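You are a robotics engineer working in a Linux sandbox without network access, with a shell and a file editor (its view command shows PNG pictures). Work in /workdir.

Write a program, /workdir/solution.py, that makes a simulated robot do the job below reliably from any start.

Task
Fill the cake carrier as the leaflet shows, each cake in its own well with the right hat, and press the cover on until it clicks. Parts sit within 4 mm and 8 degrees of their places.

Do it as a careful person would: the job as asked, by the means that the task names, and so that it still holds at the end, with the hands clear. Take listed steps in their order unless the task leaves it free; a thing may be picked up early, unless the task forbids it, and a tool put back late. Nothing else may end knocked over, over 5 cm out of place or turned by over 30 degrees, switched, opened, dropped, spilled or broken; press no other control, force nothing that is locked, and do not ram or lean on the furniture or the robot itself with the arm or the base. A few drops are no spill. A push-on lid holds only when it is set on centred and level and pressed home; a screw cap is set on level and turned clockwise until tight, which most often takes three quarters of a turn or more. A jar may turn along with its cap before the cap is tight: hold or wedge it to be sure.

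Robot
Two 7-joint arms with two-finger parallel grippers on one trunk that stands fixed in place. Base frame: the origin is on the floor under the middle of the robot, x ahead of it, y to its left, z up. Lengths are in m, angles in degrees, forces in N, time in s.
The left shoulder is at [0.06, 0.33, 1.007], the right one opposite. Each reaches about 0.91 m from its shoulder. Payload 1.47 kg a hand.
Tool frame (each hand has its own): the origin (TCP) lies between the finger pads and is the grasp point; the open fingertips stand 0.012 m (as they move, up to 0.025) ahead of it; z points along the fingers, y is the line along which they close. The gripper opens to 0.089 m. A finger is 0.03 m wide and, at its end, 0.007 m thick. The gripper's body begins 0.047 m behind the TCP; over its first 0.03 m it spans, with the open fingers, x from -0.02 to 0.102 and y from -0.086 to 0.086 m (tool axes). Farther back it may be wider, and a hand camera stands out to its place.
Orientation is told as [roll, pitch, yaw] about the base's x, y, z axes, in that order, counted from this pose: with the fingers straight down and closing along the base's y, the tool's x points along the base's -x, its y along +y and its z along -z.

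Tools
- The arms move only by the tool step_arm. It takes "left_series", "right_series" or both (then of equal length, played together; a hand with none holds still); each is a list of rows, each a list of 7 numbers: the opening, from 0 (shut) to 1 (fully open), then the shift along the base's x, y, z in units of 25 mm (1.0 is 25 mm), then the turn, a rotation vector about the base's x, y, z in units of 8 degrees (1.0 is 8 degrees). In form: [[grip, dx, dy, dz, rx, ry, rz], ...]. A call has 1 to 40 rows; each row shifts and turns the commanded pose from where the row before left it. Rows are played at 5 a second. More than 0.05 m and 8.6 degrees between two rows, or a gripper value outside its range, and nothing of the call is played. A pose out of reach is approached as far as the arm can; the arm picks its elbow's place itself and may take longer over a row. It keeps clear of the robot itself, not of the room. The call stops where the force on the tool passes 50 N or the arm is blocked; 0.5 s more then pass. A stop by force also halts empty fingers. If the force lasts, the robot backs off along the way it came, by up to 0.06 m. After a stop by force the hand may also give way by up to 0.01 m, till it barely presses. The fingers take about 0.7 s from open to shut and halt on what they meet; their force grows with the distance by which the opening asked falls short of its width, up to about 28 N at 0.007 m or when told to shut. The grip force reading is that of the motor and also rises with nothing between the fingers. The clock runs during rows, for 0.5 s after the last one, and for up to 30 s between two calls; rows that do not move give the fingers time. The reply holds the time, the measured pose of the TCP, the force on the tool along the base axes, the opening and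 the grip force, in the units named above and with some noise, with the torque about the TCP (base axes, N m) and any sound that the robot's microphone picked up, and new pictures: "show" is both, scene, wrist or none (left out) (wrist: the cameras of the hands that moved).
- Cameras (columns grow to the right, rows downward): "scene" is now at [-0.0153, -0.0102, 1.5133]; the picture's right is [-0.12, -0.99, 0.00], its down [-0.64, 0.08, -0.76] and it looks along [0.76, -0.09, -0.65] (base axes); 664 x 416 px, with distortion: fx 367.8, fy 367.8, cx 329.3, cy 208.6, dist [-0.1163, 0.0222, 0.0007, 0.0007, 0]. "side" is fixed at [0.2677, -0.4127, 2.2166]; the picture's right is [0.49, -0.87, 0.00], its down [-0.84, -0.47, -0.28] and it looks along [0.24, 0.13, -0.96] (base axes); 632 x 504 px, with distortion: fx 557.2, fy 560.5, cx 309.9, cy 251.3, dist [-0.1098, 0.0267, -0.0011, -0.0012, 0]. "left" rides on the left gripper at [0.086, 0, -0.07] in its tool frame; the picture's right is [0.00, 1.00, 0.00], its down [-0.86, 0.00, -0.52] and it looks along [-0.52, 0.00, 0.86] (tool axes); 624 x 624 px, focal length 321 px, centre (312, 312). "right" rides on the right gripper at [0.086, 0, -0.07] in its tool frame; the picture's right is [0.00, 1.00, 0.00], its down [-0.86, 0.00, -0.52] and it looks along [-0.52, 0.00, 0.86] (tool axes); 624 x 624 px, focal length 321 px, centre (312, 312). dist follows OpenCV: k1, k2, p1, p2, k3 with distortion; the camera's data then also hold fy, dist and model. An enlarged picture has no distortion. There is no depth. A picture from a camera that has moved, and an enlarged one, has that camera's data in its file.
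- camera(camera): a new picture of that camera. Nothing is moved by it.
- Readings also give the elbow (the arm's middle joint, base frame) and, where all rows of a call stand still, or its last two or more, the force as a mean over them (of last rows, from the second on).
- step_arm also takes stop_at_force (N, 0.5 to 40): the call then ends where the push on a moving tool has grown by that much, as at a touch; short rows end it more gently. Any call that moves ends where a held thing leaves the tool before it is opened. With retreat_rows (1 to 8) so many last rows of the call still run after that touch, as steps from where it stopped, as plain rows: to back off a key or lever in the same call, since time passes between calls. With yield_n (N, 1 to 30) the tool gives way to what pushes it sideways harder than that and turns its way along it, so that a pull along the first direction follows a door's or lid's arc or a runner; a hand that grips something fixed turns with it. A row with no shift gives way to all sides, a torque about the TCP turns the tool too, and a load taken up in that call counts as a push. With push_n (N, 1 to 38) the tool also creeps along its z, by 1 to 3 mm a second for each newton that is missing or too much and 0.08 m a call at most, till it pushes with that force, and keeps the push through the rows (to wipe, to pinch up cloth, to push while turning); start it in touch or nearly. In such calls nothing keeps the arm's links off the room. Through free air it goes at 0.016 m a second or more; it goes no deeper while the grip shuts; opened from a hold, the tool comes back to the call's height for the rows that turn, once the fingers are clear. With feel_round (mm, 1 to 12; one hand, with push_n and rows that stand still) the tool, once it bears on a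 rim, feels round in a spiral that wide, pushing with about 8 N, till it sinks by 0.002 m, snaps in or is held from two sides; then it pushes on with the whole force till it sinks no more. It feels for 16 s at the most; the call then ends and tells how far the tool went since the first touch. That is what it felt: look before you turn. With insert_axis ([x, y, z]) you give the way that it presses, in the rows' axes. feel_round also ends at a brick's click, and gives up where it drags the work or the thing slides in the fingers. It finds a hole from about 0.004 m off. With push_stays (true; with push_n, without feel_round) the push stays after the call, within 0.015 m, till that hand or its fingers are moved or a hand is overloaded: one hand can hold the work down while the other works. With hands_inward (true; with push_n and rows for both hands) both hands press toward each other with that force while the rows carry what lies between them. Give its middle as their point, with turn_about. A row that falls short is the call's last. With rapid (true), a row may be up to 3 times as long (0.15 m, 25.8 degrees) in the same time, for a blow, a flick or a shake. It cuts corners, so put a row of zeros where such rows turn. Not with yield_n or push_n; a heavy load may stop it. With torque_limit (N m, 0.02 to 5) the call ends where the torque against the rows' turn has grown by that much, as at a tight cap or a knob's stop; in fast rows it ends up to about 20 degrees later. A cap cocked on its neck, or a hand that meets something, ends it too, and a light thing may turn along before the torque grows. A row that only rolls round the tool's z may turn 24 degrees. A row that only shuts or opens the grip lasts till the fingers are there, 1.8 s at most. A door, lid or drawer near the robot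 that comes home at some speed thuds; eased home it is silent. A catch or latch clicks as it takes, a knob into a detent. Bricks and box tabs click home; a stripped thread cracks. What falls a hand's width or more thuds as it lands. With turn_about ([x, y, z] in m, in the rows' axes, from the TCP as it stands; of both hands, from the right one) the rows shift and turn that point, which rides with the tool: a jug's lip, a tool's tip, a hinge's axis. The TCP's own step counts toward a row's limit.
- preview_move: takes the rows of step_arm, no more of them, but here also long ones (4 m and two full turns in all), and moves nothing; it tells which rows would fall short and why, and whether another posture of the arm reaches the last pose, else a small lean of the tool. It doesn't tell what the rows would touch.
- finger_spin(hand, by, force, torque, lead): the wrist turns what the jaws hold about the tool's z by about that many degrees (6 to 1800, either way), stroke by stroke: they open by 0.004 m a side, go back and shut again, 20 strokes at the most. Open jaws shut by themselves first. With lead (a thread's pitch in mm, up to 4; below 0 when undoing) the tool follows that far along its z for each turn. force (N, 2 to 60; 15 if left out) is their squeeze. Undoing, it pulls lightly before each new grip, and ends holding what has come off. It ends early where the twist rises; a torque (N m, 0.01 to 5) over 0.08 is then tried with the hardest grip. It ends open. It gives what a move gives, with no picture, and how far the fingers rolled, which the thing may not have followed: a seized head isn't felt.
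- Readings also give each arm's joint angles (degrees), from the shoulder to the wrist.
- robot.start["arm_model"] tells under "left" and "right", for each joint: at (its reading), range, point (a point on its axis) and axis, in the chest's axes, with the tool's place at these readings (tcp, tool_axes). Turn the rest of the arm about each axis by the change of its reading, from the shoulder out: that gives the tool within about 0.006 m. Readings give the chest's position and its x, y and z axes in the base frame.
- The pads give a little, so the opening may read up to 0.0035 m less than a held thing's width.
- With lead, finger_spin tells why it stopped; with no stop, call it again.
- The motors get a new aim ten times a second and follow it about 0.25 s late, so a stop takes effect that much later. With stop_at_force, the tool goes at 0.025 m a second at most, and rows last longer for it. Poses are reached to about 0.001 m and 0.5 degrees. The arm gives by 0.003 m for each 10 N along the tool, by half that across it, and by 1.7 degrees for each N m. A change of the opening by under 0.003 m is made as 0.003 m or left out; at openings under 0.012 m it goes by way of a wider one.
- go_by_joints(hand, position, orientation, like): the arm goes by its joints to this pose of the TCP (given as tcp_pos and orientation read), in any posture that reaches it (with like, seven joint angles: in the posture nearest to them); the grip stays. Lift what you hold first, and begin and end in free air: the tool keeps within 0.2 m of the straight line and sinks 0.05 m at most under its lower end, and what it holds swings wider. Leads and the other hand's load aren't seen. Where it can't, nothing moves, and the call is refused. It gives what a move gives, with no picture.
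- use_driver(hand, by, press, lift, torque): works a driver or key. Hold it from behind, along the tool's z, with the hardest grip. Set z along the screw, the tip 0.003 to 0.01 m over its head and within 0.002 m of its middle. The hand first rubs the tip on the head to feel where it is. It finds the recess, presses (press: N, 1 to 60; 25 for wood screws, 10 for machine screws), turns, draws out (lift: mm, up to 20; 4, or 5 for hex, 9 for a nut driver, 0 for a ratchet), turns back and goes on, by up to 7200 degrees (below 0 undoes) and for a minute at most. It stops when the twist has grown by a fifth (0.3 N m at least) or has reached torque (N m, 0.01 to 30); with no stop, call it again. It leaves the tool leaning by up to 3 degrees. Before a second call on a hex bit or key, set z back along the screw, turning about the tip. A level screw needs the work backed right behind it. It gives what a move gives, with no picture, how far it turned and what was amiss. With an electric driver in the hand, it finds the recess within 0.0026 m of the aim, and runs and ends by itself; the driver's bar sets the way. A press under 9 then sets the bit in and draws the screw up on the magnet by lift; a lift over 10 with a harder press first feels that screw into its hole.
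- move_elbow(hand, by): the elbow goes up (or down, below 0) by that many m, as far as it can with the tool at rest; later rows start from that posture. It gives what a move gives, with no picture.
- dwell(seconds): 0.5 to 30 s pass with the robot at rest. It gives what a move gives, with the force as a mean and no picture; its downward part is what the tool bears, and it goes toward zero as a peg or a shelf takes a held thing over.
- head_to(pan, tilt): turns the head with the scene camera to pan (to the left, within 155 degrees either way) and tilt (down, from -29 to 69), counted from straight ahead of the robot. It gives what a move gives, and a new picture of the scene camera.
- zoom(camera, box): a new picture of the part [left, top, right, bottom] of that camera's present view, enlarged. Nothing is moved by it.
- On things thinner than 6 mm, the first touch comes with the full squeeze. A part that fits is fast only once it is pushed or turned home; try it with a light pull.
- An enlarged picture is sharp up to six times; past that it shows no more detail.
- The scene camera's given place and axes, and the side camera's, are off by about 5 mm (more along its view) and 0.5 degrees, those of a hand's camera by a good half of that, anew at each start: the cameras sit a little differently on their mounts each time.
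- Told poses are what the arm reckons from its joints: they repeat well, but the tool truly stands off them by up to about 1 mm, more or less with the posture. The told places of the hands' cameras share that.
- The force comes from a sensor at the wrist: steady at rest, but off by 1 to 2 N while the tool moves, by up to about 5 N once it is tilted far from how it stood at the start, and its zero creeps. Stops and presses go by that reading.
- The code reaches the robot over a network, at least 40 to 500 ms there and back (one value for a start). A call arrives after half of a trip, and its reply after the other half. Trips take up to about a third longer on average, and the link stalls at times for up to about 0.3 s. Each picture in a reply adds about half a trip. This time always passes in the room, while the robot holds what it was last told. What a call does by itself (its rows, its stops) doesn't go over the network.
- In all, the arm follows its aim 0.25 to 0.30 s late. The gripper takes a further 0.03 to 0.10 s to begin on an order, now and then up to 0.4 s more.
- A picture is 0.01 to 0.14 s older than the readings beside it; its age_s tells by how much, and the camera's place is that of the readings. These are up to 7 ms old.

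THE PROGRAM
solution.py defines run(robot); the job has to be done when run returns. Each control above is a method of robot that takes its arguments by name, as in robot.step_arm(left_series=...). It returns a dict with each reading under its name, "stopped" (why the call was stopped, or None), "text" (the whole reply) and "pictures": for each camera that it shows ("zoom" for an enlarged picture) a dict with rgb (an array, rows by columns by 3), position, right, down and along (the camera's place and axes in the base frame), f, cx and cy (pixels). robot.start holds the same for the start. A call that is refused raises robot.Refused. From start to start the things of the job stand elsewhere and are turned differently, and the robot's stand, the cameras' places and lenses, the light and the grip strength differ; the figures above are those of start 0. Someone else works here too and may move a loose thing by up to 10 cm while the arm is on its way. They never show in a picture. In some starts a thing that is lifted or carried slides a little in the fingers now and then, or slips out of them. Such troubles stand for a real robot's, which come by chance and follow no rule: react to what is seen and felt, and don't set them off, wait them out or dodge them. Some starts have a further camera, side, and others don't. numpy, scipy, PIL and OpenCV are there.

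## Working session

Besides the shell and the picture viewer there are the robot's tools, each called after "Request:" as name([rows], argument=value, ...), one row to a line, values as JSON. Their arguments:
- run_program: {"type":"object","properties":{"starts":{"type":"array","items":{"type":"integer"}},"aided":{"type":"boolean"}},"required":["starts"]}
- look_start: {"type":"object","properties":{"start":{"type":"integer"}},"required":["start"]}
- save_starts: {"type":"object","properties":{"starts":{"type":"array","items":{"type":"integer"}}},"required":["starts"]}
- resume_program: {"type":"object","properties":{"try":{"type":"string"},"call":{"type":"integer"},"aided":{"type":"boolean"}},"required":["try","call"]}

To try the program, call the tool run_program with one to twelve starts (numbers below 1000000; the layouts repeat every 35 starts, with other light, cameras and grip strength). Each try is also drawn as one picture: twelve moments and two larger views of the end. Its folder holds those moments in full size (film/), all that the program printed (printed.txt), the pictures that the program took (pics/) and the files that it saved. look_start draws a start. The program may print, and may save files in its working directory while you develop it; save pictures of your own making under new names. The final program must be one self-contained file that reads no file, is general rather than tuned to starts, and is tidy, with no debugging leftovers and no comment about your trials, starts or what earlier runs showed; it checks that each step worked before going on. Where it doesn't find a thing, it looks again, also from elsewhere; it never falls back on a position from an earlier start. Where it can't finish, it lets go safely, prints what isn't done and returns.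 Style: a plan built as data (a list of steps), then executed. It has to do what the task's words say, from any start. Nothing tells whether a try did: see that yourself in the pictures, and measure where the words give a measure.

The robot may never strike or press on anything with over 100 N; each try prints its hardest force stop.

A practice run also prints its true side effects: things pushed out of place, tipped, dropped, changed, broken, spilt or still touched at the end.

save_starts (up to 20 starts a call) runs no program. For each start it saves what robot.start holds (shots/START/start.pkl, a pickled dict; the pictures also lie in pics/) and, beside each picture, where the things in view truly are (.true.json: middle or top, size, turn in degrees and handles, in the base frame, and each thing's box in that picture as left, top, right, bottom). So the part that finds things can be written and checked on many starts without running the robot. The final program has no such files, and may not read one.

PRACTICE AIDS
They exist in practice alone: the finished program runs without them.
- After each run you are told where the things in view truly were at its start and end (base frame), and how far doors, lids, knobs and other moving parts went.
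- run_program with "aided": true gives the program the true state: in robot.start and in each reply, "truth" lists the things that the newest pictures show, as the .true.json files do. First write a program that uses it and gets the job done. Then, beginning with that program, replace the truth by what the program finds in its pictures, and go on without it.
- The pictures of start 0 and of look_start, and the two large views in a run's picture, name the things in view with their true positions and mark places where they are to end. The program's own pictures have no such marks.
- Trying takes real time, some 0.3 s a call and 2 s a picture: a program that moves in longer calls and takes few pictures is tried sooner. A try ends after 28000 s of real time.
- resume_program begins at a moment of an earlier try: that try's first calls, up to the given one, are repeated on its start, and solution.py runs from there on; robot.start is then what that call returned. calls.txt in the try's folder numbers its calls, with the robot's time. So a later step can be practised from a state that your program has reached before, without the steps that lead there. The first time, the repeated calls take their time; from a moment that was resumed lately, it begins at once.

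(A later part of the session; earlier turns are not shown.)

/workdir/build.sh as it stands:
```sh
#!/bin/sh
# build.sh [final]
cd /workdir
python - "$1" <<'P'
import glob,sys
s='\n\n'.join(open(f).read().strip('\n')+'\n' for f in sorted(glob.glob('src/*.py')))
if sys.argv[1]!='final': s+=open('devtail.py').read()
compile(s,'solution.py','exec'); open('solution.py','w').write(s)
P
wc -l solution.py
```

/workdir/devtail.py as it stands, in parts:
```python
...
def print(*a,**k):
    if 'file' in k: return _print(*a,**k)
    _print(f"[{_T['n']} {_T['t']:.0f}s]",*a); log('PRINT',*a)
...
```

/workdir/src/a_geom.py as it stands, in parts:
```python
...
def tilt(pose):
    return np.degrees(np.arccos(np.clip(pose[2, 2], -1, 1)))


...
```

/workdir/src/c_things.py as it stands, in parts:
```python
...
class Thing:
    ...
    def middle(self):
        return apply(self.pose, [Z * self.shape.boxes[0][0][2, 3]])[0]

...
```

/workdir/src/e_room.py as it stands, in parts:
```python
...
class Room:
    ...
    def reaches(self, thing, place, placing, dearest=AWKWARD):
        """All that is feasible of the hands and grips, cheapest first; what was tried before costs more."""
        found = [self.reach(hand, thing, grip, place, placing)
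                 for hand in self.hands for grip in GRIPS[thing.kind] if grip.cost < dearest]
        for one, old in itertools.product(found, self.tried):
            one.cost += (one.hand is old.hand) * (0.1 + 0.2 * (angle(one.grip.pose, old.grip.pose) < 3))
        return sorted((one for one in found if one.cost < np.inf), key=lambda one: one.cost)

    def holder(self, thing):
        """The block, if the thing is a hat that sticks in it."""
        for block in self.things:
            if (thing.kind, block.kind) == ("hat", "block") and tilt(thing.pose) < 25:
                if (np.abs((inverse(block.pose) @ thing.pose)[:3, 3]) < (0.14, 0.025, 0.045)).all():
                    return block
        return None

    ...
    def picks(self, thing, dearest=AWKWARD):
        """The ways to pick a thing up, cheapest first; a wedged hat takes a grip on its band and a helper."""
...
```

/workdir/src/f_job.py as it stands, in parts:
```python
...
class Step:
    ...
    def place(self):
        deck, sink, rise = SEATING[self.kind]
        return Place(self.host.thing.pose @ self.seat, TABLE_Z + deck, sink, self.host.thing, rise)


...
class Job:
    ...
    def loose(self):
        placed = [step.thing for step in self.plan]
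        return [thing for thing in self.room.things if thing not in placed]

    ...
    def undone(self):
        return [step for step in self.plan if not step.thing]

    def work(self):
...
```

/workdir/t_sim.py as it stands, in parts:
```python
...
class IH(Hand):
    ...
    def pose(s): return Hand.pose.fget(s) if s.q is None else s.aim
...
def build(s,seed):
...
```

```bash
cd /workdir && sed -n 331,620p src/f_job.py; cat devtail.py; cat inject.py
```

```text
        hand.line(above)
        if hand.lower(fine.pose, max(TOUCH[thing.kind], 3)) > 0.003:
            hand.lift(above)
            return False
        hand.grip(grip.squeeze)
        self.load = Load(hand, thing, grip, origin)
        if thing.kind == "block":
            self.block_home = self.block_home or origin
        if not self.holding() or abs(hand.read("width") - grip.width) > 0.004:
            self.release(above)
            raise Trouble(f"the grip on the {thing} missed")
        return True

    def hold_down(self, block, press):
        """Bear on the block with shut fingers."""
        hand = press.hand
        self.block_home = self.block_home or Place(block.pose, sink=0.002)
        self.swing(hand, press.posture, 0)
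        hand.line(shift(z=Place.rise) @ press.pose, rest=2)
        if abs(hand.lower(shift(z=-0.01) @ press.pose, 4) - 0.01) > 0.005:
            raise Trouble(f"the {block} is not where it was")
        hand.bear_down(HOLD_DOWN)

    def draw_out(self, hat, rough):
        """Ease a wedged hat out of the block with a gentle, steady pull, gripping it anew as it comes."""
        hand = rough.hand
        self.hold_down(self.room.holder(hat), rough.helper)
        for _ in range(12):
            if not self.seize(hat, rough):
                return False
            hand.grip(PULL_SQUEEZE)
            start, idle = hand.pose, hand.read("contact_force")[2]
            for _ in range(10):
                rough.helper.hand.bear_down(HOLD_DOWN)
                hand.bear(idle - PULL)
                if not self.holding():
                    break
                if hand.pose[2, 3] > start[2, 3] + 0.018:
                    return True
            hand.line(hand.pose, 0.004)
            self.release(shift(z=Place.rise) @ start)
        raise Trouble(f"the {hat} does not come out of the block")

    def carry(self, thing, goal):
        """Take a thing up with a grip that can set it down at the goal, by way of other spots if need be."""
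        self.clear(thing, goal)
        for _ in range(3):
            place = self.pick(thing, goal)
            if place is goal:
                return
            self.release(self.set_down(place))
        raise Trouble(f"no grip takes the {thing} to its place")

    def bring(self, thing, goal):
        self.carry(thing, goal)
        self.release(self.set_down(goal))

    def set_aside(self, thing):
        self.room.kept_free.append((shift(*self.base.middle), (0, 0, 0), 0.18))
        self.release(self.set_down(self.pick(thing, None)))
        self.room.kept_free = []

    def dig_out(self, stray):
        """Take a part out of the carrier that doesn't belong there, after those that leave the fingers no room."""
        while not self.room.transfer(stray, None)[1]:
            done = sorted(self.done(), key=lambda step: norm((step.thing.middle - stray.middle)[:2]))
            topmost = (step for step in done if step.colour and not any(other.host is step for other in done))
            step = next((step for step in topmost if self.room.transfer(step.thing, None)[1]), None)
            if not step:
                break
            neighbour, step.thing = step.thing, None
            self.set_aside(neighbour)
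        self.set_aside(stray)

    def make_room(self, thing, goal):
        """Move what keeps the hands from a thing or its goal; that may be the block in which it is wedged."""
        other, spot = self.room.clearing(thing, goal, [one for one in self.loose() if one is not thing and one.kind in GRIPS])
        if not spot:
            raise Trouble(f"there is no way to take the {thing}")
        self.bring(other, spot)

    def holding(self):
        hand, grip = self.load.hand, self.load.grip

        def felt():
            return hand.read("width") > max(grip.squeeze + 0.0004, 0.0015) and hand.read("finger_force") > 1

        for _ in range(2):
            if not felt():
                hand.line(hand.aim, rest=3)
        return felt()

    def check_hold(self):
        if not self.holding():
            raise Trouble(f"the {self.load.thing} slipped out of the fingers")

    def release(self, above):
        hand, grip = self.load.hand, self.load.grip
        self.load = None
        hand.grip(grip.release)
        hand.lift(above)

    def measure_hold(self):
        """See how the held thing really lies in the fingers."""
        load = self.load
        thing = load.thing
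        thing.pose = load.hand.pose @ inverse(load.grip.pose)
        view = self.close_up(load.hand, thing)
        self.check_hold()
        across = load.grip.pose[:3, 1]
        squashed = frame(np.eye(3) - thing.shape.squash * np.outer(across, across))
        pinch, fits = shift(z=tip_ahead(load.grip.width) - 0.005), []
        for sway in SWAYS:
            pose = view.tool @ pinch @ sway @ inverse(load.grip.pose @ pinch) @ squashed
            for reach in (0.008, 0.003):
                pose, share = fit([view], thing.shape.edges, pose, IN_HAND_SLACK, np.geomspace(reach, 0.001, 4),
                                  view.tool[:3, :3])
            fits.append((share + 0.05 * (not fits), pose))
            if share > 0.6:
                break
        share, pose = max(fits, key=lambda one: one[0])
        if share > SEEN_AGAIN:
            thing.pose, thing.share = pose @ inverse(squashed), share
            load.grip = replace(load.grip, pose=inverse(thing.pose) @ view.tool)
        return share > SEEN_AGAIN

    def set_down(self, place):
        """Lower the held thing onto a place, or onto the seat of a step; gives the pose to withdraw to."""
        load, step = self.load, place if isinstance(place, Step) else None
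        hand, thing = load.hand, load.thing
        place = step.place if step else place
        rough = None
        for _ in range(5):
            self.check_hold()
            if not rough:
                rough = self.room.reach(hand, thing, load.grip, place, True)
                if rough.cost == np.inf:
                    break
                self.travel(hand, rough.posture, hand.opening)
            if not self.measure_hold() and step:
                raise Trouble(f"the {thing} is not to be seen in the fingers")
            if step:
                self.check_host(hand, place.host)
                place = step.place
            fine = self.room.reach(hand, thing, load.grip, place, True, rough.pose)
            if fine.cost == np.inf:
                rough = None
                continue
            above = shift(z=place.rise) @ fine.pose
            hand.line(above)
            self.check_hold()
            short = hand.lower(fine.pose, TOUCH[thing.kind])
            self.check_hold()
            if short < (0.004 if step else 0.008):
                thing.pose = load.origin.pose
                self.room.move(thing, place.pose)
                return above
            hand.lift(above)
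        raise Trouble(f"the {thing} does not go into its place")

    def check_host(self, hand, host):
        """Measure what the held thing is to be set on; the other hand looks where the insert hides the base."""
        if self.load.thing.kind == "insert":
            twin = host.at(host.pose)
            there = self.sees(twin, self.close_up(self.room.partner(hand), twin))
            there = there and norm(twin.middle - host.middle) < 0.008 and angle(twin.pose, host.pose) < 3
        else:
            there = self.sees(host, self.close_up(hand, host), slack=LEVEL_SLACK)
        if not there:
            raise Trouble(f"the {host} is not where it was")

    def press(self):
        """Press the held cover down until it clicks."""
        hand = self.load.hand
        for force in (30, 36, 40):
            hand.line(shift(z=-0.045) @ hand.aim, 0.002, stop_at_force=force)
            if "snap" in hand.reply["text"]:
                return True
        return False

    def clear(self, thing, place):
        """Set aside the parts that lie where a thing is to go, or that it would shut in."""
        coming = thing.at(place.pose)
        for other in self.loose():
            if other is not thing and other.kind in SEATING and self.room.hampers(coming, other):
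                self.room.kept_free = coming.boxes()
                self.set_aside(other)

    def loose(self):
        placed = [step.thing for step in self.plan]
        return [thing for thing in self.room.things if thing not in placed]

    def do(self, step):
        choice = [thing for thing in self.loose() if thing.is_a(step)]
        thing = min(choice, key=lambda one: self.room.transfer(one, step.place)[0]) if choice[1:] else choice[0]
        self.carry(thing, step.place)
        hand, above = self.load.hand, self.set_down(step)
        if step.kind == "cover" and self.press():
            step.thing = thing
        self.release(above)
        if step.kind != "cover" and self.seated(thing, step, self.close_up(hand, thing)):
            step.thing = thing
        if not step.thing:
            raise Trouble(f"the {thing} does not sit right")
        self.room.tried = []

    def put_block_back(self):
        for block in (thing for thing in self.room.things if thing.kind == "block" and self.block_home):
            off = inverse(self.block_home.pose) @ block.pose
            if norm(off[:3, 3]) > 0.02 or angle(off, np.eye(4)) > 10:
                self.bring(block, self.block_home)

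    def check_cover(self):
        """Glance at the loose cover: it is tall enough to be in the arms' way if it has been moved."""
        for cover in (thing for thing in self.loose() if thing.kind == "cover"):
            hand = min(self.hands.values(), key=lambda one: norm(one.tool_pose(one.home)[:3, 3] - cover.middle))
            self.park(hand)
            if not self.sees(cover, self.close_up(hand, cover)):
                raise Trouble("the cover is not where it was")

    def done(self):
        return [step for step in self.plan[1:] if step.thing]

    def undone(self):
        return [step for step in self.plan if not step.thing]

    def work(self):
        self.survey()
        for thing in self.loose():
            if thing.colour and self.over_base(thing):
                self.dig_out(thing)
        for step in self.undone():
            if step.kind == "cover":
                self.put_block_back()
                self.review()
                if self.undone() != [step]:
                    raise Trouble(f"the {self.undone()[0]} has left its place")
            self.do(step)
            self.check_cover()

    def let_go(self):
        """Put down what is held, where it came from or wherever there is room, and bring both arms home."""
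        if self.load and self.holding():
            load = self.load
            places = [load.origin] + self.room.spots(load.thing, load.origin.pose[:3, 3])[:300]
            places = (place for place in places
                      if self.room.reach(load.hand, load.thing, load.grip, place, True).cost < np.inf)
            for place in itertools.islice(places, 3):
                try:
                    self.release(self.set_down(place))
                    break
                except Trouble as trouble:
                    print(trouble)
        if self.load:
            hand = self.load.hand
            above = shift(z=max(TABLE_Z + 0.12 - hand.pose[2, 3], 0)) @ hand.pose
            if self.holding():
                hand.line(shift(z=-0.25) @ hand.pose, 0.002, stop_at_force=3)
            self.earlier.insert(0, self.load.thing.at(planar(*hand.pose[:2, 3], 0)))
            self.release(above)
        for hand in sorted(self.hands.values(), key=lambda hand: hand.parked):
            self.park(hand)


def align(thing, like):
    """The thing, which looks the same from both ends, told by the pose that is nearer to an earlier one."""
    poses = thing.pose @ symmetries(2)
    thing.pose = poses[angle(poses, like).argmin()]
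    return thing


def run(robot):
    job, fewest, tries = Job(robot), np.inf, 0
    while fewest and tries < TRIES:
        for task in (job.work, job.let_go):
            try:
                task()
            except Trouble as trouble:
                print(trouble)
        tries += 1
        if job.plan and len(job.undone()) < fewest:
            fewest, tries = len(job.undone()), 0
    if fewest:
        print("Not in place:", ", ".join(map(str, job.undone())) or "everything")
    else:
        print("The carrier is filled and its cover has clicked home.")

# ======================= DEV instrumentation
import pickle as _pk, time as _tm, traceback as _tb, os as _os
np.set_printoptions(precision=4,suppress=True,linewidth=170)
_LOG=open('log.txt','w',buffering=1); _T={'truth':[],'t':0,'n':0,'v':0}
def log(*a): print(f"[{_T['n']} {_T['t']:.0f}s]",*a,file=_LOG)
_print=print
def print(*a,**k):
    if 'file' in k: return _print(*a,**k)
    _print(f"[{_T['n']} {_T['t']:.0f}s]",*a); log('PRINT',*a)
class _Proxy:
    def __init__(s,r): s._r=r; s.start=r.start; s.Refused=r.Refused
    def __getattr__(s,n):
        f=getattr(s._r,n)
        def g(**k):
            r=f(**k); _T['n']+=1; _T['t']=r.get('time_s',_T['t'])
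            if r.get('truth'):
                _T['truth']=r['truth']; K=_T.setdefault('K',{})
                for t in r['truth']:
                    if t['name'].split()[-1] in('cover','base','block','sheet','leaflet'):
                        if t['name'] in K and norm(np.subtract(K[t['name']],t['centre']))>.006 and not _T.get('last'): log('  MOVED',t['name'],K[t['name']],t['centre'])
                        K[t['name']]=t['centre']
            h=[l for l in r['text'].split('\n') if 'heard' in l]
            if r.get('stopped') or h: log('  !',n,str(r.get('stopped'))[:110],h,[r.get(x+'_contact_force') for x in('left','right')])
            return r
        return g
_NM={'base':'carrier base','insert':'insert','cover':'cover','block':'block','cake':'cake','hat':'hat pick','leaflet':'leaflet','sheet':'sheet'}
_U={'base':.011,'insert':.021,'cover':.071,'block':.012,'cake':.023,'hat':.016,'leaflet':0,'sheet':.002}
def _err(th):
    c=apply(th.pose,[[0,0,_U[th.kind]]])[0]; T=[t for t in _T['truth'] if _NM[th.kind] in t['name'] and th.colour in t['name']]
    s=f"{th} q{th.share:.2f} at {c.round(3)} tilt {tilt(th.pose):.0f}"
    if T:
        t=min(T,key=lambda t:norm(c-t['centre'])); s+=f" err {((c-t['centre'])*1000).round(1)} ttilt {t['tilt']}"
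        if th.shape.turns==2: s+=f" dyaw {(heading(th.pose[:,0])-t['yaw']+45)%90-45:.1f}"
    return s
def _save(view,th,tag):
    _T['v']+=1; im=np.ascontiguousarray(np.clip(view.rgb*(0.6+0.4*view.open[...,None]),0,255).astype(np.uint8))
    for e in th.shape.edges:
        p,_=e.trace(view,th.pose)
        if len(p):
            for u in view.project(apply(th.pose,p)):
                if np.abs(u).max()<2000: cv2.circle(im,(int(u[0]),int(u[1])),1,(255,0,255),-1)
    _os.makedirs('v',exist_ok=True); n=f"v/{_T['n']:04d}_{tag}_{str(th).replace(' ','_')}"
    cv2.imwrite(n+'.jpg',im[:,:,::-1])
    _pk.dump(dict(rgb=np.clip(view.rgb,0,255).astype(np.uint8),pose=view.pose,tool=view.tool,focal=view.focal,centre=view.centre,open=view.open.astype(np.uint8),thing=(th.kind,th.colour,th.pose),truth=_T['truth']),open(n+'.pkl','wb'))
def _wrap(cls,name,after=None,before=None):
    f=getattr(cls,name)
    def g(s,*a,**k):
        if before: before(s,*a,**k)
        r=f(s,*a,**k)
        if after: after(r,s,*a,**k)
        return r
    setattr(cls,name,g)
def _d(p): return f"{p.hand.name} lean {tilt(p.grip.pose@FINGERS_DOWN):.0f} w{p.grip.width} cost {p.cost:.1f} tool-tilt {tilt(p.pose@FINGERS_DOWN):.0f}" if p and p.cost<np.inf else 'NONE'
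def _sees(r,s,th,*views,slack=None):
    if slack is FREE_SLACK: _T['vs']=views; return
    if not r and th not in s.room.things and sys._getframe(3).f_code.co_name=='review' and sys._getframe(3).f_locals['least']: return
    log('  sees',r,_err(th)); _save(views[0],th,'sees' if r else 'MISS')
import sys
def _lc0(s,g): _T['vs']=None; _T['ins']=[]
def _lc(r,s,g):
    log('  closer',g,g.middle.round(3),len(_T['ins']),[_err(t) for t in r])
    for k,v in enumerate(_T['ins']): _save(v,r[0] if r else g,'closer' if len(_T['ins'])==1 else f'stereo{k}')
_wrap(Job,'look_closer',_lc,_lc0)
_wrap(Job,'inspect',lambda r,s,*a,**k:r and _T.setdefault('ins',[]).append(r))
_wrap(Job,'dig_out',None,lambda s,t:(log('DIG OUT',t),_dump(s,'dig')))
_wrap(Job,'sees',_sees)
_wrap(Job,'search',lambda r,s,*a,**k:[log('  found',_err(t)) for t in r])
_wrap(Job,'read_recipe',lambda r,s,*a:log('recipe',r))
_wrap(Job,'survey',None,lambda s:log('SURVEY'))
_wrap(Job,'review',None,lambda s:log('REVIEW'))
_wrap(Job,'let_go',None,lambda s:log('LET GO'))
def _dump(s,tag): _os.makedirs('st',exist_ok=True); _pk.dump(dict(table=s.room.table,things=[(t.kind,t.colour,t.pose) for t in s.room.things],homes={n:h.home for n,h in s.hands.items()},joints={n:h.joints for n,h in s.hands.items()},plan=[(x.kind,x.colour,s.plan.index(x.host) if x.host else None,x.seat,s.room.things.index(x.thing) if x.thing in s.room.things else None) for x in s.plan],start={k:v for k,v in s.robot.start.items()} if tag=='insert' else None),open(f"st/{_T['n']:04d}_{tag}.pkl",'wb'))
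_wrap(Job,'do',None,lambda s,st:(log('DO',st),_dump(s,st.kind)))
_wrap(Room,'transfer',lambda r,s,th,goal:log(f'  transfer {th} {th.middle.round(3)} {r[0]:.1f}',_d(r[1]),'' if r[2] is goal or r[2] is None else f'via {r[2].pose[:3,3].round(3)}'))
_wrap(Hand,'lower',lambda r,s,pose,f:log(f"  lower short {r*1000:.1f} xy {((s.pose-pose)[:2,3]*1000).round(1)} ang {angle(s.pose,pose):.1f} F {s.read('contact_force')} w {s.read('width')}"))
_wrap(Hand,'calibrate',lambda r,s,p:log('  calib',s.name,((s.mount-s.told_mount)[:3,3]*1000).round(1),s.gains))
_wrap(Job,'release',None,lambda s,a:s.load.thing.kind=='cover' and log('  release w',s.load.hand.read('width')))
_wrap(Job,'set_aside',None,lambda s,t:log('SET ASIDE',t))
_wrap(Job,'holding',lambda r,s:(not r) and log('  NOT HOLDING',s.load.hand.read('width'),s.load.hand.read('finger_force')))
_wrap(Job,'hold_down',lambda r,s,b,p:log('  HOLD DOWN',_d(p),p.pose[:3,3],p.hand.read('contact_force'),((p.hand.aim-p.hand.pose)[:3,3]*1000).round(1)))
_wrap(Room,'clearing',lambda r,s,*a:log('  CLEARING',r[0],r[1] and (r[1].pose[:3,3],heading(r[1].pose[:,0]))))
def _go(r,s,q,splits=4):
    if splits==4 and np.abs(s.joints-q).max()>.15: log('  POSTURE OFF',s.name,np.degrees(q).round(),np.degrees(s.joints-q).round())
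_wrap(Hand,'go',_go)
_wrap(Arm,'route',lambda r,s,*a:len(a)>4 and log('  route eased',s.name,len(r),a[4]))
def _cu(r,s,hand,th): _T['view']=r
_wrap(Job,'close_up',_cu)
def _mh0(s): _T['g']=s.load.grip.pose
def _mh(r,s):
    L=s.load; d=inverse(L.grip.pose)@_T['g']; c=lambda g:apply(inverse(g),[[0,0,_U[L.thing.kind]]])[0]
    log('  hold',r,_err(L.thing),'shift',((c(L.grip.pose)-c(_T['g']))*1000).round(1),Rotation.from_matrix(d[:3,:3]).as_rotvec(degrees=True).round(1),'w',L.hand.read('width'),L.hand.read('finger_force')); _save(_T['view'],L.thing,'hold' if r else 'MISShold')
_wrap(Job,'measure_hold',_mh,_mh0)
_find=find
def find(views,part,centre,half,count):
    r=_find(views,part,centre,half,count)
    if half[0]>.1: log('  guesses',part,[(t.middle.round(3).tolist(),round(float(t.share),2)) for t in r])
    return r
_ft=find_table
def find_table(v):
    r=_ft(v); log('table',r[0][:3,3],r[1]); return r
_run=run
def run(robot):
    t=_tm.time()
    try: _run(_Proxy(robot))
    except Exception: _print(_tb.format_exc()[-1500:])
    _print(f"calls {_T['n']} sim {_T['t']:.0f}s real {_tm.time()-t:.0f}s cpu {_tm.process_time():.0f}s mem {__import__('resource').getrusage(0).ru_maxrss//1000}")
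TRIES=int(4)

# ---- dev injection
_SIG={0: [0.3814, 0.0883, 1.0654, 0.442, -0.3195, 1.021], 1: [0.4464, 0.1222, 1.0505, 0.4201, -0.1947, 1.0515], 2: [0.3896, 0.0447, 1.0848, 0.4047, -0.3029, 1.0755], 3: [0.3707, 0.1256, 1.0729, 0.4712, -0.2909, 0.9826], 4: [0.4865, 0.2312, 0.998, 0.3676, -0.1352, 1.0844], 5: [0.3791, 0.0988, 1.0655, 0.5492, -0.2844, 0.9835], 6: [0.3843, 0.0744, 1.0632, 0.4795, -0.3659, 0.99], 7: [0.4189, 0.1967, 1.0598, 0.443, -0.1342, 1.0484], 8: [0.3815, 0.0889, 1.0778, 0.4034, -0.227, 1.0348], 9: [0.4402, 0.1425, 1.0633, 0.34, -0.6164, 1.0832], 10: [0.434, 0.2277, 0.9937, 0.3621, -0.1488, 1.0842], 11: [0.4243, 0.1847, 1.0784, 0.4659, -0.2013, 0.9759], 12: [0.4493, 0.2884, 0.9834, 0.4932, -0.1088, 1.0085], 13: [0.4493, 0.1108, 0.9865, 0.4609, -0.3461, 1.0324], 14: [0.4514, 0.1028, 0.9777, 0.443, -0.2522, 1.0364], 15: [0.5845, 0.2089, 0.9835, 0.4352, -0.2285, 1.0139], 16: [0.4302, 0.1703, 1.0396, 0.4248, -0.1834, 1.0015], 17: [0.4569, 0.0741, 1.0146, 0.3723, -0.2747, 1.0717], 18: [0.4874, 0.3527, 1.0606, 0.458, -0.0689, 1.0224], 19: [0.449, 0.1121, 1.0049, 0.4277, -0.2772, 1.0122]}
_DROPS={0:[('cake',3,.02,.02,0),('hat',2,.03,0,0),('cover',1,0,0,-.09)],
1:[('insert',1,.03,.02,0),('hat',4,0,0,0)],
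2:[('cake',6,.04,.03,0),('hat',1,-.02,-.02,.02)],
3:[('insert',1,.004,0,0),('cake',1,-.038,0,0),('hat',6,.03,.03,0)],
4:[('cake',5,.01,0,0),('hat',3,0,-.04,0),('cover',1,.01,.01,0)],
7:[('cake',2,-.03,.04,.03),('hat',5,.02,0,0),('cover',1,.03,-.04,0)],
9:[('hat',1,0,0,0)],
12:[('insert',1,-.05,.06,.02),('cake',4,.02,0,0),('hat',2,-.03,-.03,0)],
13:[('hat',1,-.03,-.01,0),('hat',3,-.01,-.03,0),('hat',5,.02,.02,0)]}
_SKEW={5:(7,7.9),9:(8.3,99)}
_C={}
def _ch(r,s,hand,host):
    k=s.load.thing.kind; _C[k]=_C.get(k,0)+1
    for kind,n,*d in _DROPS.get(_T['s'],[]):
        if (kind,n)==(k,_C[k]):
            log('INJECT DROP',s.load.thing,d); o=hand.opening
            hand.line(shift(*d)@hand.aim,.005,rest=1); hand.grip(min(s.load.grip.release+.01,FULL_WIDTH)); hand.line(shift(z=max(-d[2],0)+.02)@hand.aim); hand.grip(o); s.check_hold()
_wrap(Job,'check_host',_ch)
_run2=run
def run(robot):
    x=np.r_[robot.start['left_tcp_pos'],robot.start['right_tcp_pos']]; s=min(_SIG,key=lambda s:norm(x-_SIG[s]))
    _T['s']=s if norm(x-_SIG[s])<.003 else None
    if _T['s'] in _SKEW:
        a,b=_SKEW[s]; f=Room.picks
        def picks(r,th,dearest=AWKWARD):
            P=f(r,th,dearest)
            if th.kind=='cover' and not _T.get('skewed'): P=[p for p in P if a<=p.grip.cost<=b]
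            return P
        Room.picks=picks
        _wrap(Job,'release',None,lambda j,a:j.load.thing.kind=='cover' and _T.update(skewed=1))
    _run2(robot)
```

```bash
cd /workdir && cat t_fall.py && ./build.sh && time python t_fall.py runs/030_start7/v/09{26,53,81}_stereo0_cover.pkl runs/030_start1/v/0078_closer_insert.pkl runs/030_start12/v/0080_closer_insert.pkl
```

```text
from dd import *
import re
U={'cake':.023,'hat':.016,'insert':.021,'cover':.071}; NM={'cake':'cake','hat':'hat pick','insert':'insert','cover':'cover'}
def err(th,T):
    c=apply(th.pose,[[0,0,U[th.kind]]])[0]; t=min((t for t in T if NM[th.kind] in t['name'] and th.colour in t['name']),key=lambda t:norm(c-t['centre']))
    return f"q{th.share:.2f} err {((c-t['centre'])*1000).round(1)} tilt {tilt(th.pose):.0f}/{t['tilt']}"
def case(f):
    fs=[f,f.replace('stereo0','stereo1')] if 'stereo' in f else [f]
    L=[lv(x) for x in fs]; views=[x[0] for x in L]; g,T=L[0][1],L[-1][2]
    job=Job(FakeRobot(pickle.load(open('shots/0/start.pkl','rb'))))
    for t in T:
        if 'cake' in t['name'] and 'carrier' not in t['name'] and t['tilt']<8 and not(g.kind=='cake' and g.colour in t['name'] and norm((t['centre']-g.middle)[:2])<.03):
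            job.room.things.append(Thing('cake',t['name'].split(' bite')[0],shift(*t['centre'])@shift(z=-.023)))
    return job,g,views,T
if __name__=='__main__':
  ims=[]
  for f in sys.argv[1:]:
    job,g,views,T=case(f); t0=time.time(); big=g.shape.turns
    area=g.middle,(.1,.1) if big else (.045,.045)
    a=find(views[:1],g,*area,2); r=job.fallen(g,views,area)
    print(f[9:-4],'| flat',[err(x,T) for x in a[:1]],'| odd',[err(x,T) for x in r],f'{time.time()-t0:.0f}s')
    for v in views:
        if r: ims.append(over(v,r[0].middle,.22 if big else .05,[(r[0].shape.tipped_edges or r[0].shape.edges,r[0].pose,(255,0,255))],300))
  ims+=[ims[0]*0]*(-len(ims)%5); cv2.imwrite('pics/m.png',np.vstack([np.hstack(ims[i:i+5]) for i in range(0,len(ims),5)])[:,:,::-1])
2008 solution.py
start7/v/0926_stereo0_cover | flat ['q0.24 err [ 16.2 -23.7 -25. ] tilt 0/19'] | odd ['q0.67 err [ 0.5 -0.5 -0.4] tilt 19/19'] 4s
start7/v/0953_stereo0_cover | flat ['q0.27 err [ 31.2 -12.  -25. ] tilt 0/15'] | odd ['q0.43 err [12.5 15.6  0.1] tilt 19/15'] 4s
start7/v/0981_stereo0_cover | flat ['q0.24 err [-32.   68.6 -22. ] tilt 0/17'] | odd ['q0.46 err [-1.6  1.5 -0.3] tilt 17/17'] 4s
start1/v/0078_closer_insert | flat ['q0.30 err [  1.8  -0.4 -18. ] tilt 0/8'] | odd ['q0.96 err [-0.1 -0.6 -0.9] tilt 8/8'] 3s
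start12/v/0080_closer_insert | flat ['q0.24 err [  3.8   3.3 -19. ] tilt 0/7'] | odd ['q0.95 err [ 1.6 -0.5 -0.9] tilt 7/7'] 3s
real	0m19.751s
user	0m19.446s
sys	0m0.153s
```

```bash
cd /workdir && cat sim.sh && cat t_sim.py
```

```text
export OMP_NUM_THREADS=1 OPENBLAS_NUM_THREADS=1; (timeout ${3:-560} python t_sim.py 0 2 $1 $2 >/tmp/s0 2>&1 & timeout ${3:-560} python t_sim.py 1 2 $1 $2 >/tmp/s1 2>&1; wait); cat /tmp/s0 /tmp/s1
"""offline plan simulation with ideal hands: t_sim.py part nparts seed0 nseeds   (seed 0 = real layouts)"""
from dd import *
TB=pickle.load(open('tables.pkl','rb'))
if not os.path.exists('F.pkl'): pickle.dump({**pickle.load(open('/tmp/F0.pkl','rb')),**pickle.load(open('/tmp/F1.pkl','rb'))},open('F.pkl','wb'))
F=pickle.load(open('F.pkl','rb'))
OUT=[]
class IH(Hand):
    q=None
    @property
    def joints(s): return Hand.joints.fget(s) if s.q is None else s.q
    @property
    def pose(s): return Hand.pose.fget(s) if s.q is None else s.aim
    def go(s,q): s.q=q; s.aim=s.tool_pose(q)
    def line(s,pose,*a,**k):
        if np.abs(pose-s.aim).max()>1e-6:
            Q=s.solve(pose)
            if len(Q): s.q=Q[norm(Q-s.q).argmin()]
        s.aim=pose; return True
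    def zoom(s,*a): return 1
    def read(s,w): return s.job.load.grip.width if w=='width' else Hand.read(s,w)
class IJ(Job):
    def sees(s,*a,**k): return True
    def review(s): pass
    def draw_out(s,hat,r): s.hold_down(s.room.holder(hat),r.helper); return s.seize(hat,r)
    def holding(s): return True
    def measure_hold(s): s.load.thing.pose=s.load.hand.pose@inverse(s.load.grip.pose); return True
    def press(s): return True
    def hold_down(s,b,p):
        s.block_home=s.block_home or Place(b.pose,sink=.002); s.swing(p.hand,p.posture,0); p.hand.line(p.pose); OUT.append(f'[hold {p.hand.name} {p.cost:.1f}]')
    def survey(s): pass
    def pick(s,th,goal,*a):
        r=Job.pick(s,th,goal,*a); p=s.room.tried[-1]
        OUT.append(f"{p.hand.name[0]}{tilt(p.grip.pose@FINGERS_DOWN):.0f}"+{.015:'C',.003:'P'}.get(p.grip.width,'')+'!'*int(p.grip.cost>=AWKWARD)+('' if r is goal else '>')); return r
def free(th,things,table,m=.001):
    b=carried(th.pose,th.balls()); L=apply(inverse(table),b[:,:3])
    return (np.abs(L-(.375,0,0))<(.36,.585,1)).all() and Solids([x for t in things if t is not th for x in t.boxes()]).gap(b[None,:,:3],b[:,3])[0]>m
def build(s,seed):
    r=FakeRobot(pickle.load(open(f'shots/{s}/start.pkl','rb'))); job=IJ(r); room=job.room; room.table=TB[s]; yaw=heading(TB[s][:,0])
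    for h in job.hands.values(): h.__class__=IH; h.job=job
    for h,y,lean in zip(job.hands.values(),(.38,-.42),(0,12)):
        S=Solids(room.boxes(h)); h.home=min((h.posture(camera_pose(np.maximum(apply(TB[s],[[.15,y,.47]])[0],(.42,-9,0)),yaw+d,lean),hand_balls(FULL_WIDTH),S) for d in(0,12,-12)),key=lambda x:x[1])[0]; h.go(h.home)
    room.things=T=[Thing(*x) for x in F[s]]
    for k,cs in(('cake',FLAVOURS),('hat',HAT_COLOURS)):
        for c in cs:
            R=np.random.default_rng(s)
            for _ in range(2-sum(t.colour==c for t in T)):
                t=Thing(k,c)
                while t.pose is None or not free(t,T,room.table,.01): t.pose=planar(R.uniform(.45,.7),R.uniform(-.5,.3),R.uniform(0,360))@(HAT_LYING if k=='hat' else np.eye(4))
                T.append(t)
    if s==8: T.append(Thing('cover','',planar(.852,-.465,7)))
    for t in T:
        if t.shape.turns: t.pose=planar(*t.pose[:2,3],heading(t.pose[:,0]))
        if t.kind=='hat':
            t.pose=squared(t.pose); a=apply(t.pose,HAT_BAND)[:,2].min()-TABLE_Z
            if abs(a)<.008: t.pose=shift(z=-a)@t.pose
    if seed:
        R=np.random.default_rng(seed*100+s); hats=[t for t in T if t.kind=='hat']; T[:]=[t for t in T if t.kind!='hat']
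        for t in [t for t in T if t.kind in('cover','base')]+[T[R.integers(len(T))]]:
            if t.kind in('leaflet','block'): continue
            p=t.pose
            for _ in range(30):
                t.pose=shift(*R.uniform(-.06,.06,2))@planar(*p[:2,3],R.uniform(0,360),p[2,3])
                if free(t,T,room.table,.015): break
            else: t.pose=p
        block=next(t for t in T if t.kind=='block')
        for t in hats:
            while 1:
                c=apply(room.table,[[R.uniform(.02,.42),R.uniform(-.58,-.05),0]])[0]
                t.pose=planar(*c[:2],R.uniform(0,360))@HAT_LYING
                if free(t,T,room.table): break
            T.append(t)
    base=next(t for t in T if t.kind=='base')
    job.base=base
    job.plan=make_plan(base,[('lemon','blue'),('chocolate','pink'),('red velvet','green'),('red velvet','green'),('chocolate','pink'),('lemon','blue')],*(h.shoulder for h in job.hands.values()))
    return job
if __name__=='__main__':
  part,n,s0,ns=map(int,sys.argv[1:5])
  for seed in range(s0,s0+ns):
    for s in SURVEYS[part::n]:
        job=build(s,seed); OUT.clear(); t0=time.time()
        if not job: continue
        try: job.work(); job.let_go(); res='ok'
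        except Trouble as e: res='FAIL '+str(e)+str([b[0][:3,3] for b in job.room.kept_free])
        print(seed,s,res,' '.join(OUT),f'{time.time()-t0:.0f}s',flush=True)
def draw(job,mark=None):
    im=np.full((600,750,3),255,np.uint8); U=lambda P:np.int32(np.c_[(.65-P[:,1])*500,(1.3-P[:,0])*500])
    cv2.polylines(im,[U(apply(job.room.table,[[0,-.6,0],[0,.6,0],[.75,.6,0],[.75,-.6,0]]))],True,(0,0,0))
    for t in job.room.things: cv2.polylines(im,[cv2.convexHull(U(t.hull()))],True,(0,0,255) if t is mark else (90,90,0))
    return im
```

```bash
cd /workdir && grep -h "found cover" runs/02[4-9]_start*/log.txt runs/030_start*/log.txt | awk '{print $5}' | sort | uniq -c | tr '\n' ' '; echo; grep -h "sees True cover" runs/030_start*/log.txt | awk '{print $6}' | sort | uniq -c | tr '\n' ' '; echo; grep -h "found base" runs/02[4-9]_start*/log.txt runs/030_start*/log.txt | awk '{print $5}' | sort | uniq -c | tr '\n' ' '; echo; sh sim.sh 0 1
```

```text
      1 q0.35       2 q0.37       1 q0.66       1 q0.70       1 q0.71       4 q0.72       7 q0.73       4 q0.74       3 q0.75      13 q0.76       7 q0.77      12 q0.78      12 q0.79       5 q0.80       9 q0.81       6 q0.82       3 q0.83       7 q0.84       2 q0.85       4 q0.86       1 q0.87       1 q0.88 
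      4 q0.65      11 q0.66       1 q0.68       1 q0.69       5 q0.70       3 q0.71       7 q0.72       5 q0.73      11 q0.74      11 q0.75      16 q0.76      23 q0.77       3 q0.78      17 q0.79       8 q0.80       6 q0.81       6 q0.82      13 q0.83       9 q0.84       3 q0.86       1 q0.88       1 q0.89       2 q0.91       1 q0.93       2 q0.96       1 q0.97       1 q0.98 
      1 q0.53       1 q0.65       1 q0.67       2 q0.69       2 q0.70       1 q0.72       1 q0.73       1 q0.75       1 q0.79       1 q0.82       1 q0.83       2 q0.84       2 q0.85       2 q0.86       4 q0.87       2 q0.88       3 q0.90       5 q0.91       3 q0.92       9 q0.93      12 q0.94      10 q0.95      14 q0.96       9 q0.97      12 q0.98       4 q0.99 
0 0 ok l25 l35 r10 r10 l10 l10 l10 r66 r105> r66 r72 r120> r66 r120> r66 r66 r30 20s
0 2 ok r20 r10 r25 r10 l10 l10 l10 r92> r66 r105> r66 r105> r66 r105> r66 r105> r66 r105> l66 r0 25s
0 5 ok l25 r25 r25 r10 l25 l10 l10 r66 r120> l66 r66 l66 r105> r66 r105> r66 r68!> r30 23s
0 7 ok l10 l10 l10 l10 l10 l10 l10 l120> l66 r66 l92> l66 r105> l66 r66 r105> l66 r30 18s
0 9 ok l35 r25 l35 r10 l10 l10 l10 l92> l66 r66 r66 r120> l66 r66 r120P> l66 r15 16s
0 12 ok l10 l25 l10 l10 l10 l10 l10 r66 r66 r66 l66 r66 r105> r66 r45 22s
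0 14 ok l25 l25 r10 l25 l10 l10 l10 r66 r66 r92> r66 r105P> l66 r105> l66 r92> r66 r45 21s
0 1 ok l10 l25 r10 r10 l10 l10 l10 r72 r120> l66 r66 r66 r120> r66 r105> r66 r15 22s
0 3 ok l25 r25 r10 r25 l10 l10 l10 r66 r66 r105> l66 r92P> r66 r92> l66 r66 r15 19s
0 6 FAIL there is no way to take the blue hat[] r60!> l25 r10 r10 r10 l10 l10 l10 r105> l66 r66 r60 15s
0 8 ok l25 r10 r25 r10 l10 l10 l10 r105> r66 r105> r66 r66 r66 l105> l66 r92> r66 r30 29s
0 11 FAIL no grip takes the cover to its place[] l25> l20 r25 l35 r10 l10 l10 l10 r66 r66 l92> l66 r105P> r66 r105> l66 r66 r25!> r25!> r25!> 24s
0 13 ok r35 r10 r10 r10 l10 l10 l10 r120> l66 r66 r66 r66 r105> r66 r92P> r66 r0 20s
0 18 ok l10 l10 r10 l10 l10 l10 r25 r66 r66 r66 l66 r105> l66 r105> r66 r0 20s
```

```bash
cd /workdir && cat ed.py && diff /tmp/src_030/e_room.py src/e_room.py; diff /tmp/src_030/c_things.py src/c_things.py | head -80; cat > a.py <<'E'
from t_sim import *
job=build(6,0)
try: job.work()
except Trouble as e: print(e)
for t in job.loose(): print(t,t.middle.round(3),round(tilt(t.pose)),t.wedged, job.room.holder(t))
for t in job.loose():
    if t.kind=='hat': print(t,len(job.room.picks(t)),len(job.room.picks(t,np.inf)))
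st=job.undone()[0]; print(st, st.place.pose[:3,3],len(job.room.reaches(Thing('hat','blue'),st.place,True)), len(job.room.tried))
E
python a.py
```

```text
def sub(f,a,b):
    import glob
    f=glob.glob(f'/workdir/src/{f}_*.py')[0] if len(f)==1 else f
    s=open(f).read(); assert s.count(a)==1,(f,a,s.count(a)); open(f,'w').write(s.replace(a,b))
18c18
<     def poses(self, thing, place, placing, leeway=0.0):
---
>     def poses(self, thing, place, placing, eased=False):
24c24
<         return poses[lacking < place.sink + leeway + 0.0003]
---
>         return poses[lacking < 0.0003 + (max(place.sink + 0.003, 0.008 * placing) if eased else place.sink)]
40,43c40,43
< TAB_ENDS = (0.06, 0, 0.08, 0.075, 5)
< TAB_FACES = (0.013, 0, 0.04, 0.03, 5)
< HANDLE = (0.016, 0, 0.046, 0.04, 8)
< HANDLE_ASKEW = (0.019, 0, 0.046, 0.04, 50)
---
> TAB_ENDS = (0.06, 0, 0.08, 0.075, 30)
> TAB_FACES = (0.013, 0, 0.04, 0.03, 30)
> HANDLE = (0.016, 0, 0.046, 0.04, 45)
> HANDLE_ASKEW = (0.018, 0, 0.046, 0.04, 65)
56,58c56,58
<     "cover": grips(0.136, HANDLE, {0: 0, 15: 0.1, 30: 0.4, 45: 1.2})
<     + [grip for skew in (-36, -25, 25, 36)
<        for grip in grips(0.136, HANDLE_ASKEW, {0: 0, 25: 0.2}, depths=(0.008,), skew=skew, cost=AWKWARD)],
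---
>     "cover": grips(0.136, HANDLE, {0: 0, 15: 0.1, 30: 0.4, 45: 1.2, 58: AWKWARD, 68: AWKWARD})
>     + [grip for skew in (-56, -47, -36, -25, 25, 36, 47, 56) for grip in grips(
>         0.136, HANDLE_ASKEW, {0: 0, 25: 0.2, 45: 0.5}, depths=(0.008,), skew=skew, cost=AWKWARD + abs(skew) / 20)],
65c65
<     + grips(-0.009, PICK, {92: 0, 105: 0, 120: 0.1, 135: 0.2}, (0.009,), (0.003,), cost=2, flip=True)
---
>     + grips(-0.009, PICK, {92: 0, 105: 0, 120: 0.1, 135: 0.2}, (0.009,), (0.006, 0.003), cost=2, flip=True)
73a74
> COVER_RISE = 0.115
110c111,114
<         """The table, barred up to a height above it, then the wall, the trunk and the other arm (at home or as given)."""
---
>         """The table, barred up to a height above it, the wall, the trunk and the other arm (at home or as given).
> 
>         Until the tall things are found, all the room that they may take is barred too.
>         """
116,119c120,122
<         if not self.things:
<             boxes += [(self.table @ shift(0.375, 0, 0), (0.375, 0.6, 0.15), 0),
<                       (self.table @ shift(0.62, 0.15, 0), (0.22, 0.4, 0.35), 0)]
<         return boxes
---
>         unknown = {"cover": (self.table @ shift(0.375, 0, 0), (0.375, 0.6, 0.18), 0),
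>                    "leaflet": (self.table @ shift(0.62, 0.15, 0), (0.22, 0.4, 0.35), 0)}
>         return boxes + [part for kind, part in unknown.items() if all(thing.kind != kind for thing in self.things)]
130c133
<         poses, balls = grip.poses(thing, place, placing, 2 * leeway), grip.balls(placing)
---
>         poses, balls = grip.poses(thing, place, placing, like is not None), grip.balls(placing)
189c192,194
<         return Place(thing.pose, TABLE_Z + BLOCK_TOP + 0.001, 0.002, block) if block else Place(thing.pose)
---
>         if block:
>             return Place(thing.pose, TABLE_Z + BLOCK_TOP + 0.001, 0.002, block)
>         return Place(thing.pose, rise=COVER_RISE if thing.kind == "cover" else Place.rise)
266,268c271,273
<     def viewpoint(self, point, distance, leans):
<         """The hand and the posture that have a camera on a point most easily."""
<         options = []
---
>     def viewpoint(self, point, distance, leans, earlier=()):
>         """The hand and the posture that have a camera on a point most easily, from another side than earlier views."""
>         options = [(np.inf, None, None)]
274,275c279,281
<                 posture, cost = hand.posture(camera_pose(place, yaw, lean), hand_balls(FULL_WIDTH), solids)
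<                 options.append((cost + rank + 0.3 * hand.parked, hand, posture))
---
>                 if all(unit(place - point) @ unit(view.eye - point) < 0.95 for view in earlier):
>                     posture, cost = hand.posture(camera_pose(place, yaw, lean), hand_balls(FULL_WIDTH), solids)
>                     options.append((cost + rank + 0.3 * hand.parked, hand, posture))
54a55,56
>     foot: np.ndarray = None
>     tipped_edges: list = None
83c85
<     return Shape(edges + [Edge("teal", corners(0.0494, 0.0077, (0.1305, 0.141)))], [(np.eye(4), probes)], 2,
---
>     return Shape(edges + [Edge("teal", corners(0.0494, 0.0077, (0.1305, 0.141)))] * 2, [(np.eye(4), probes)], 2,
88c90
<     profile = [(0.021, 0), (0.0253, 0.026), (0.0259, 0.03), (0.0244, 0.034)]
---
>     profile = [(0.021, 0), (0.0253, 0.026), (0.0259, 0.03), (0.0244, 0.034), (0.019, 0.037)]
90c92,93
<     edges = [Edge(colour, body, np.outer(body[:, 2] == 0, -Z)), Edge("cream", ring(0.0023, 0.0431), None, 1)]
---
>     hole = Edge("cream", ring(0.0023, 0.0431), np.tile(0.16 * Z, (24, 1)), 1)
>     edges = [Edge(colour, body, np.outer(body[:, 2] == 0, -Z)), hole, hole]
99c102
<     return Shape(edges, rests, 0, [bun], (0.004, 0.004, 0.002, 6, 6, 6), 0.115)
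---
>     return Shape(edges, rests, 0, [bun], (0.004, 0.004, 0.002, 6, 6, 6), 0.115, body, [Edge(colour, body), hole, hole])
116c119
<     return Shape(edges, rests, 0, beads, (0.004, 0.004, 0.003, 15, 15, 15))
---
>     return Shape(edges, rests, 0, beads, (0.004, 0.004, 0.003, 15, 15, 15), foot=HAT_BAND)
161a165,174
>     @property
>     def radius(self):
>         return norm(self.hull() - self.middle).max()
> 
>     def at(self, pose):
>         return Thing(self.kind, self.colour, pose)
> 
>     def is_a(self, other):
>         return (self.kind, self.colour) == (other.kind, other.colour)
> 
178c191,195
<         """Move the thing to where it fits the pictures best; gives the share of its edges that they show."""
---
>         """Move the thing to where it fits the pictures best; gives the share of its edges that they show.
> 
>         A small thing that seems sunk into the table, or a hat just above it, is put on it along the line of sight.
>         """
>         shape = self.shape
180,182c197,199
<             self.pose, self.share = fit(views, self.shape.edges, self.pose, slack or self.shape.slack,
<                                         np.geomspace(reach, 0.001, 4))
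<         if not self.shape.turns:
---
>             edges = shape.tipped_edges if shape.tipped_edges and tilt(self.pose) > 20 else shape.edges
>             self.pose, self.share = fit(views, edges, self.pose, slack or shape.slack, np.geomspace(reach, 0.001, 4))
>         if not shape.turns:
184,185c201
<         if self.kind == "hat":
<             above = apply(self.pose, HAT_BAND)[:, 2].min() - TABLE_Z
---
>             above = apply(self.pose, shape.foot)[:, 2].min() - TABLE_Z
187c203
<             if abs(above) < 0.003:
---
>             if above < (0.003 if self.kind == "hat" else 0):
188a205
>                 self.share *= above > -0.012
191c208,216
<     def candidates(self, views, centre, half, count):
---
>     def odd_rests(self):
>         """Ways in which the thing may lie on other things after a fall."""
>         raised = [(shift(z=z) @ rest, probes) for rest, probes in self.shape.rests for z in (0, 0.018, 0.034, 0.05)]
>         if not self.shape.turns:
>             return [(rest @ turn(Y, tip), probes) for rest, probes in raised for tip in (0, -20, 30)]
>         tips = [turn(axis, degrees) for axis in ring(1, 0, 8) for degrees in (7, 14, 21, 28)]
>         return raised + [(shift(z=-apply(tip, self.balls()[:, :3])[:, 2].min()) @ tip, raised[0][1]) for tip in tips]
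> 
>     def candidates(self, views, centre, half, count, rests=None):
196c221
<         for rest, probes in self.shape.rests:
---
>         for rest, probes in rests or self.shape.rests:
205c230
<         return sorted(found, key=lambda one: -one[0])
there is no way to take the blue hat
pink hat [ 0.875 -0.463  0.753] 103 False None
green hat [ 0.417 -0.433  0.753] 106 False None
blue hat [ 0.796 -0.385  0.753] 105 False None
cover [ 0.648 -0.472  0.796] 0 False None
block [ 0.491 -0.451  0.752] 0 False None
leaflet [ 0.848 -0.119  0.872] 0 False None
pink hat 0 7
green hat 66 132
blue hat 0 0
blue hat [ 0.5899 -0.0984  0.79  ] 22 0
```

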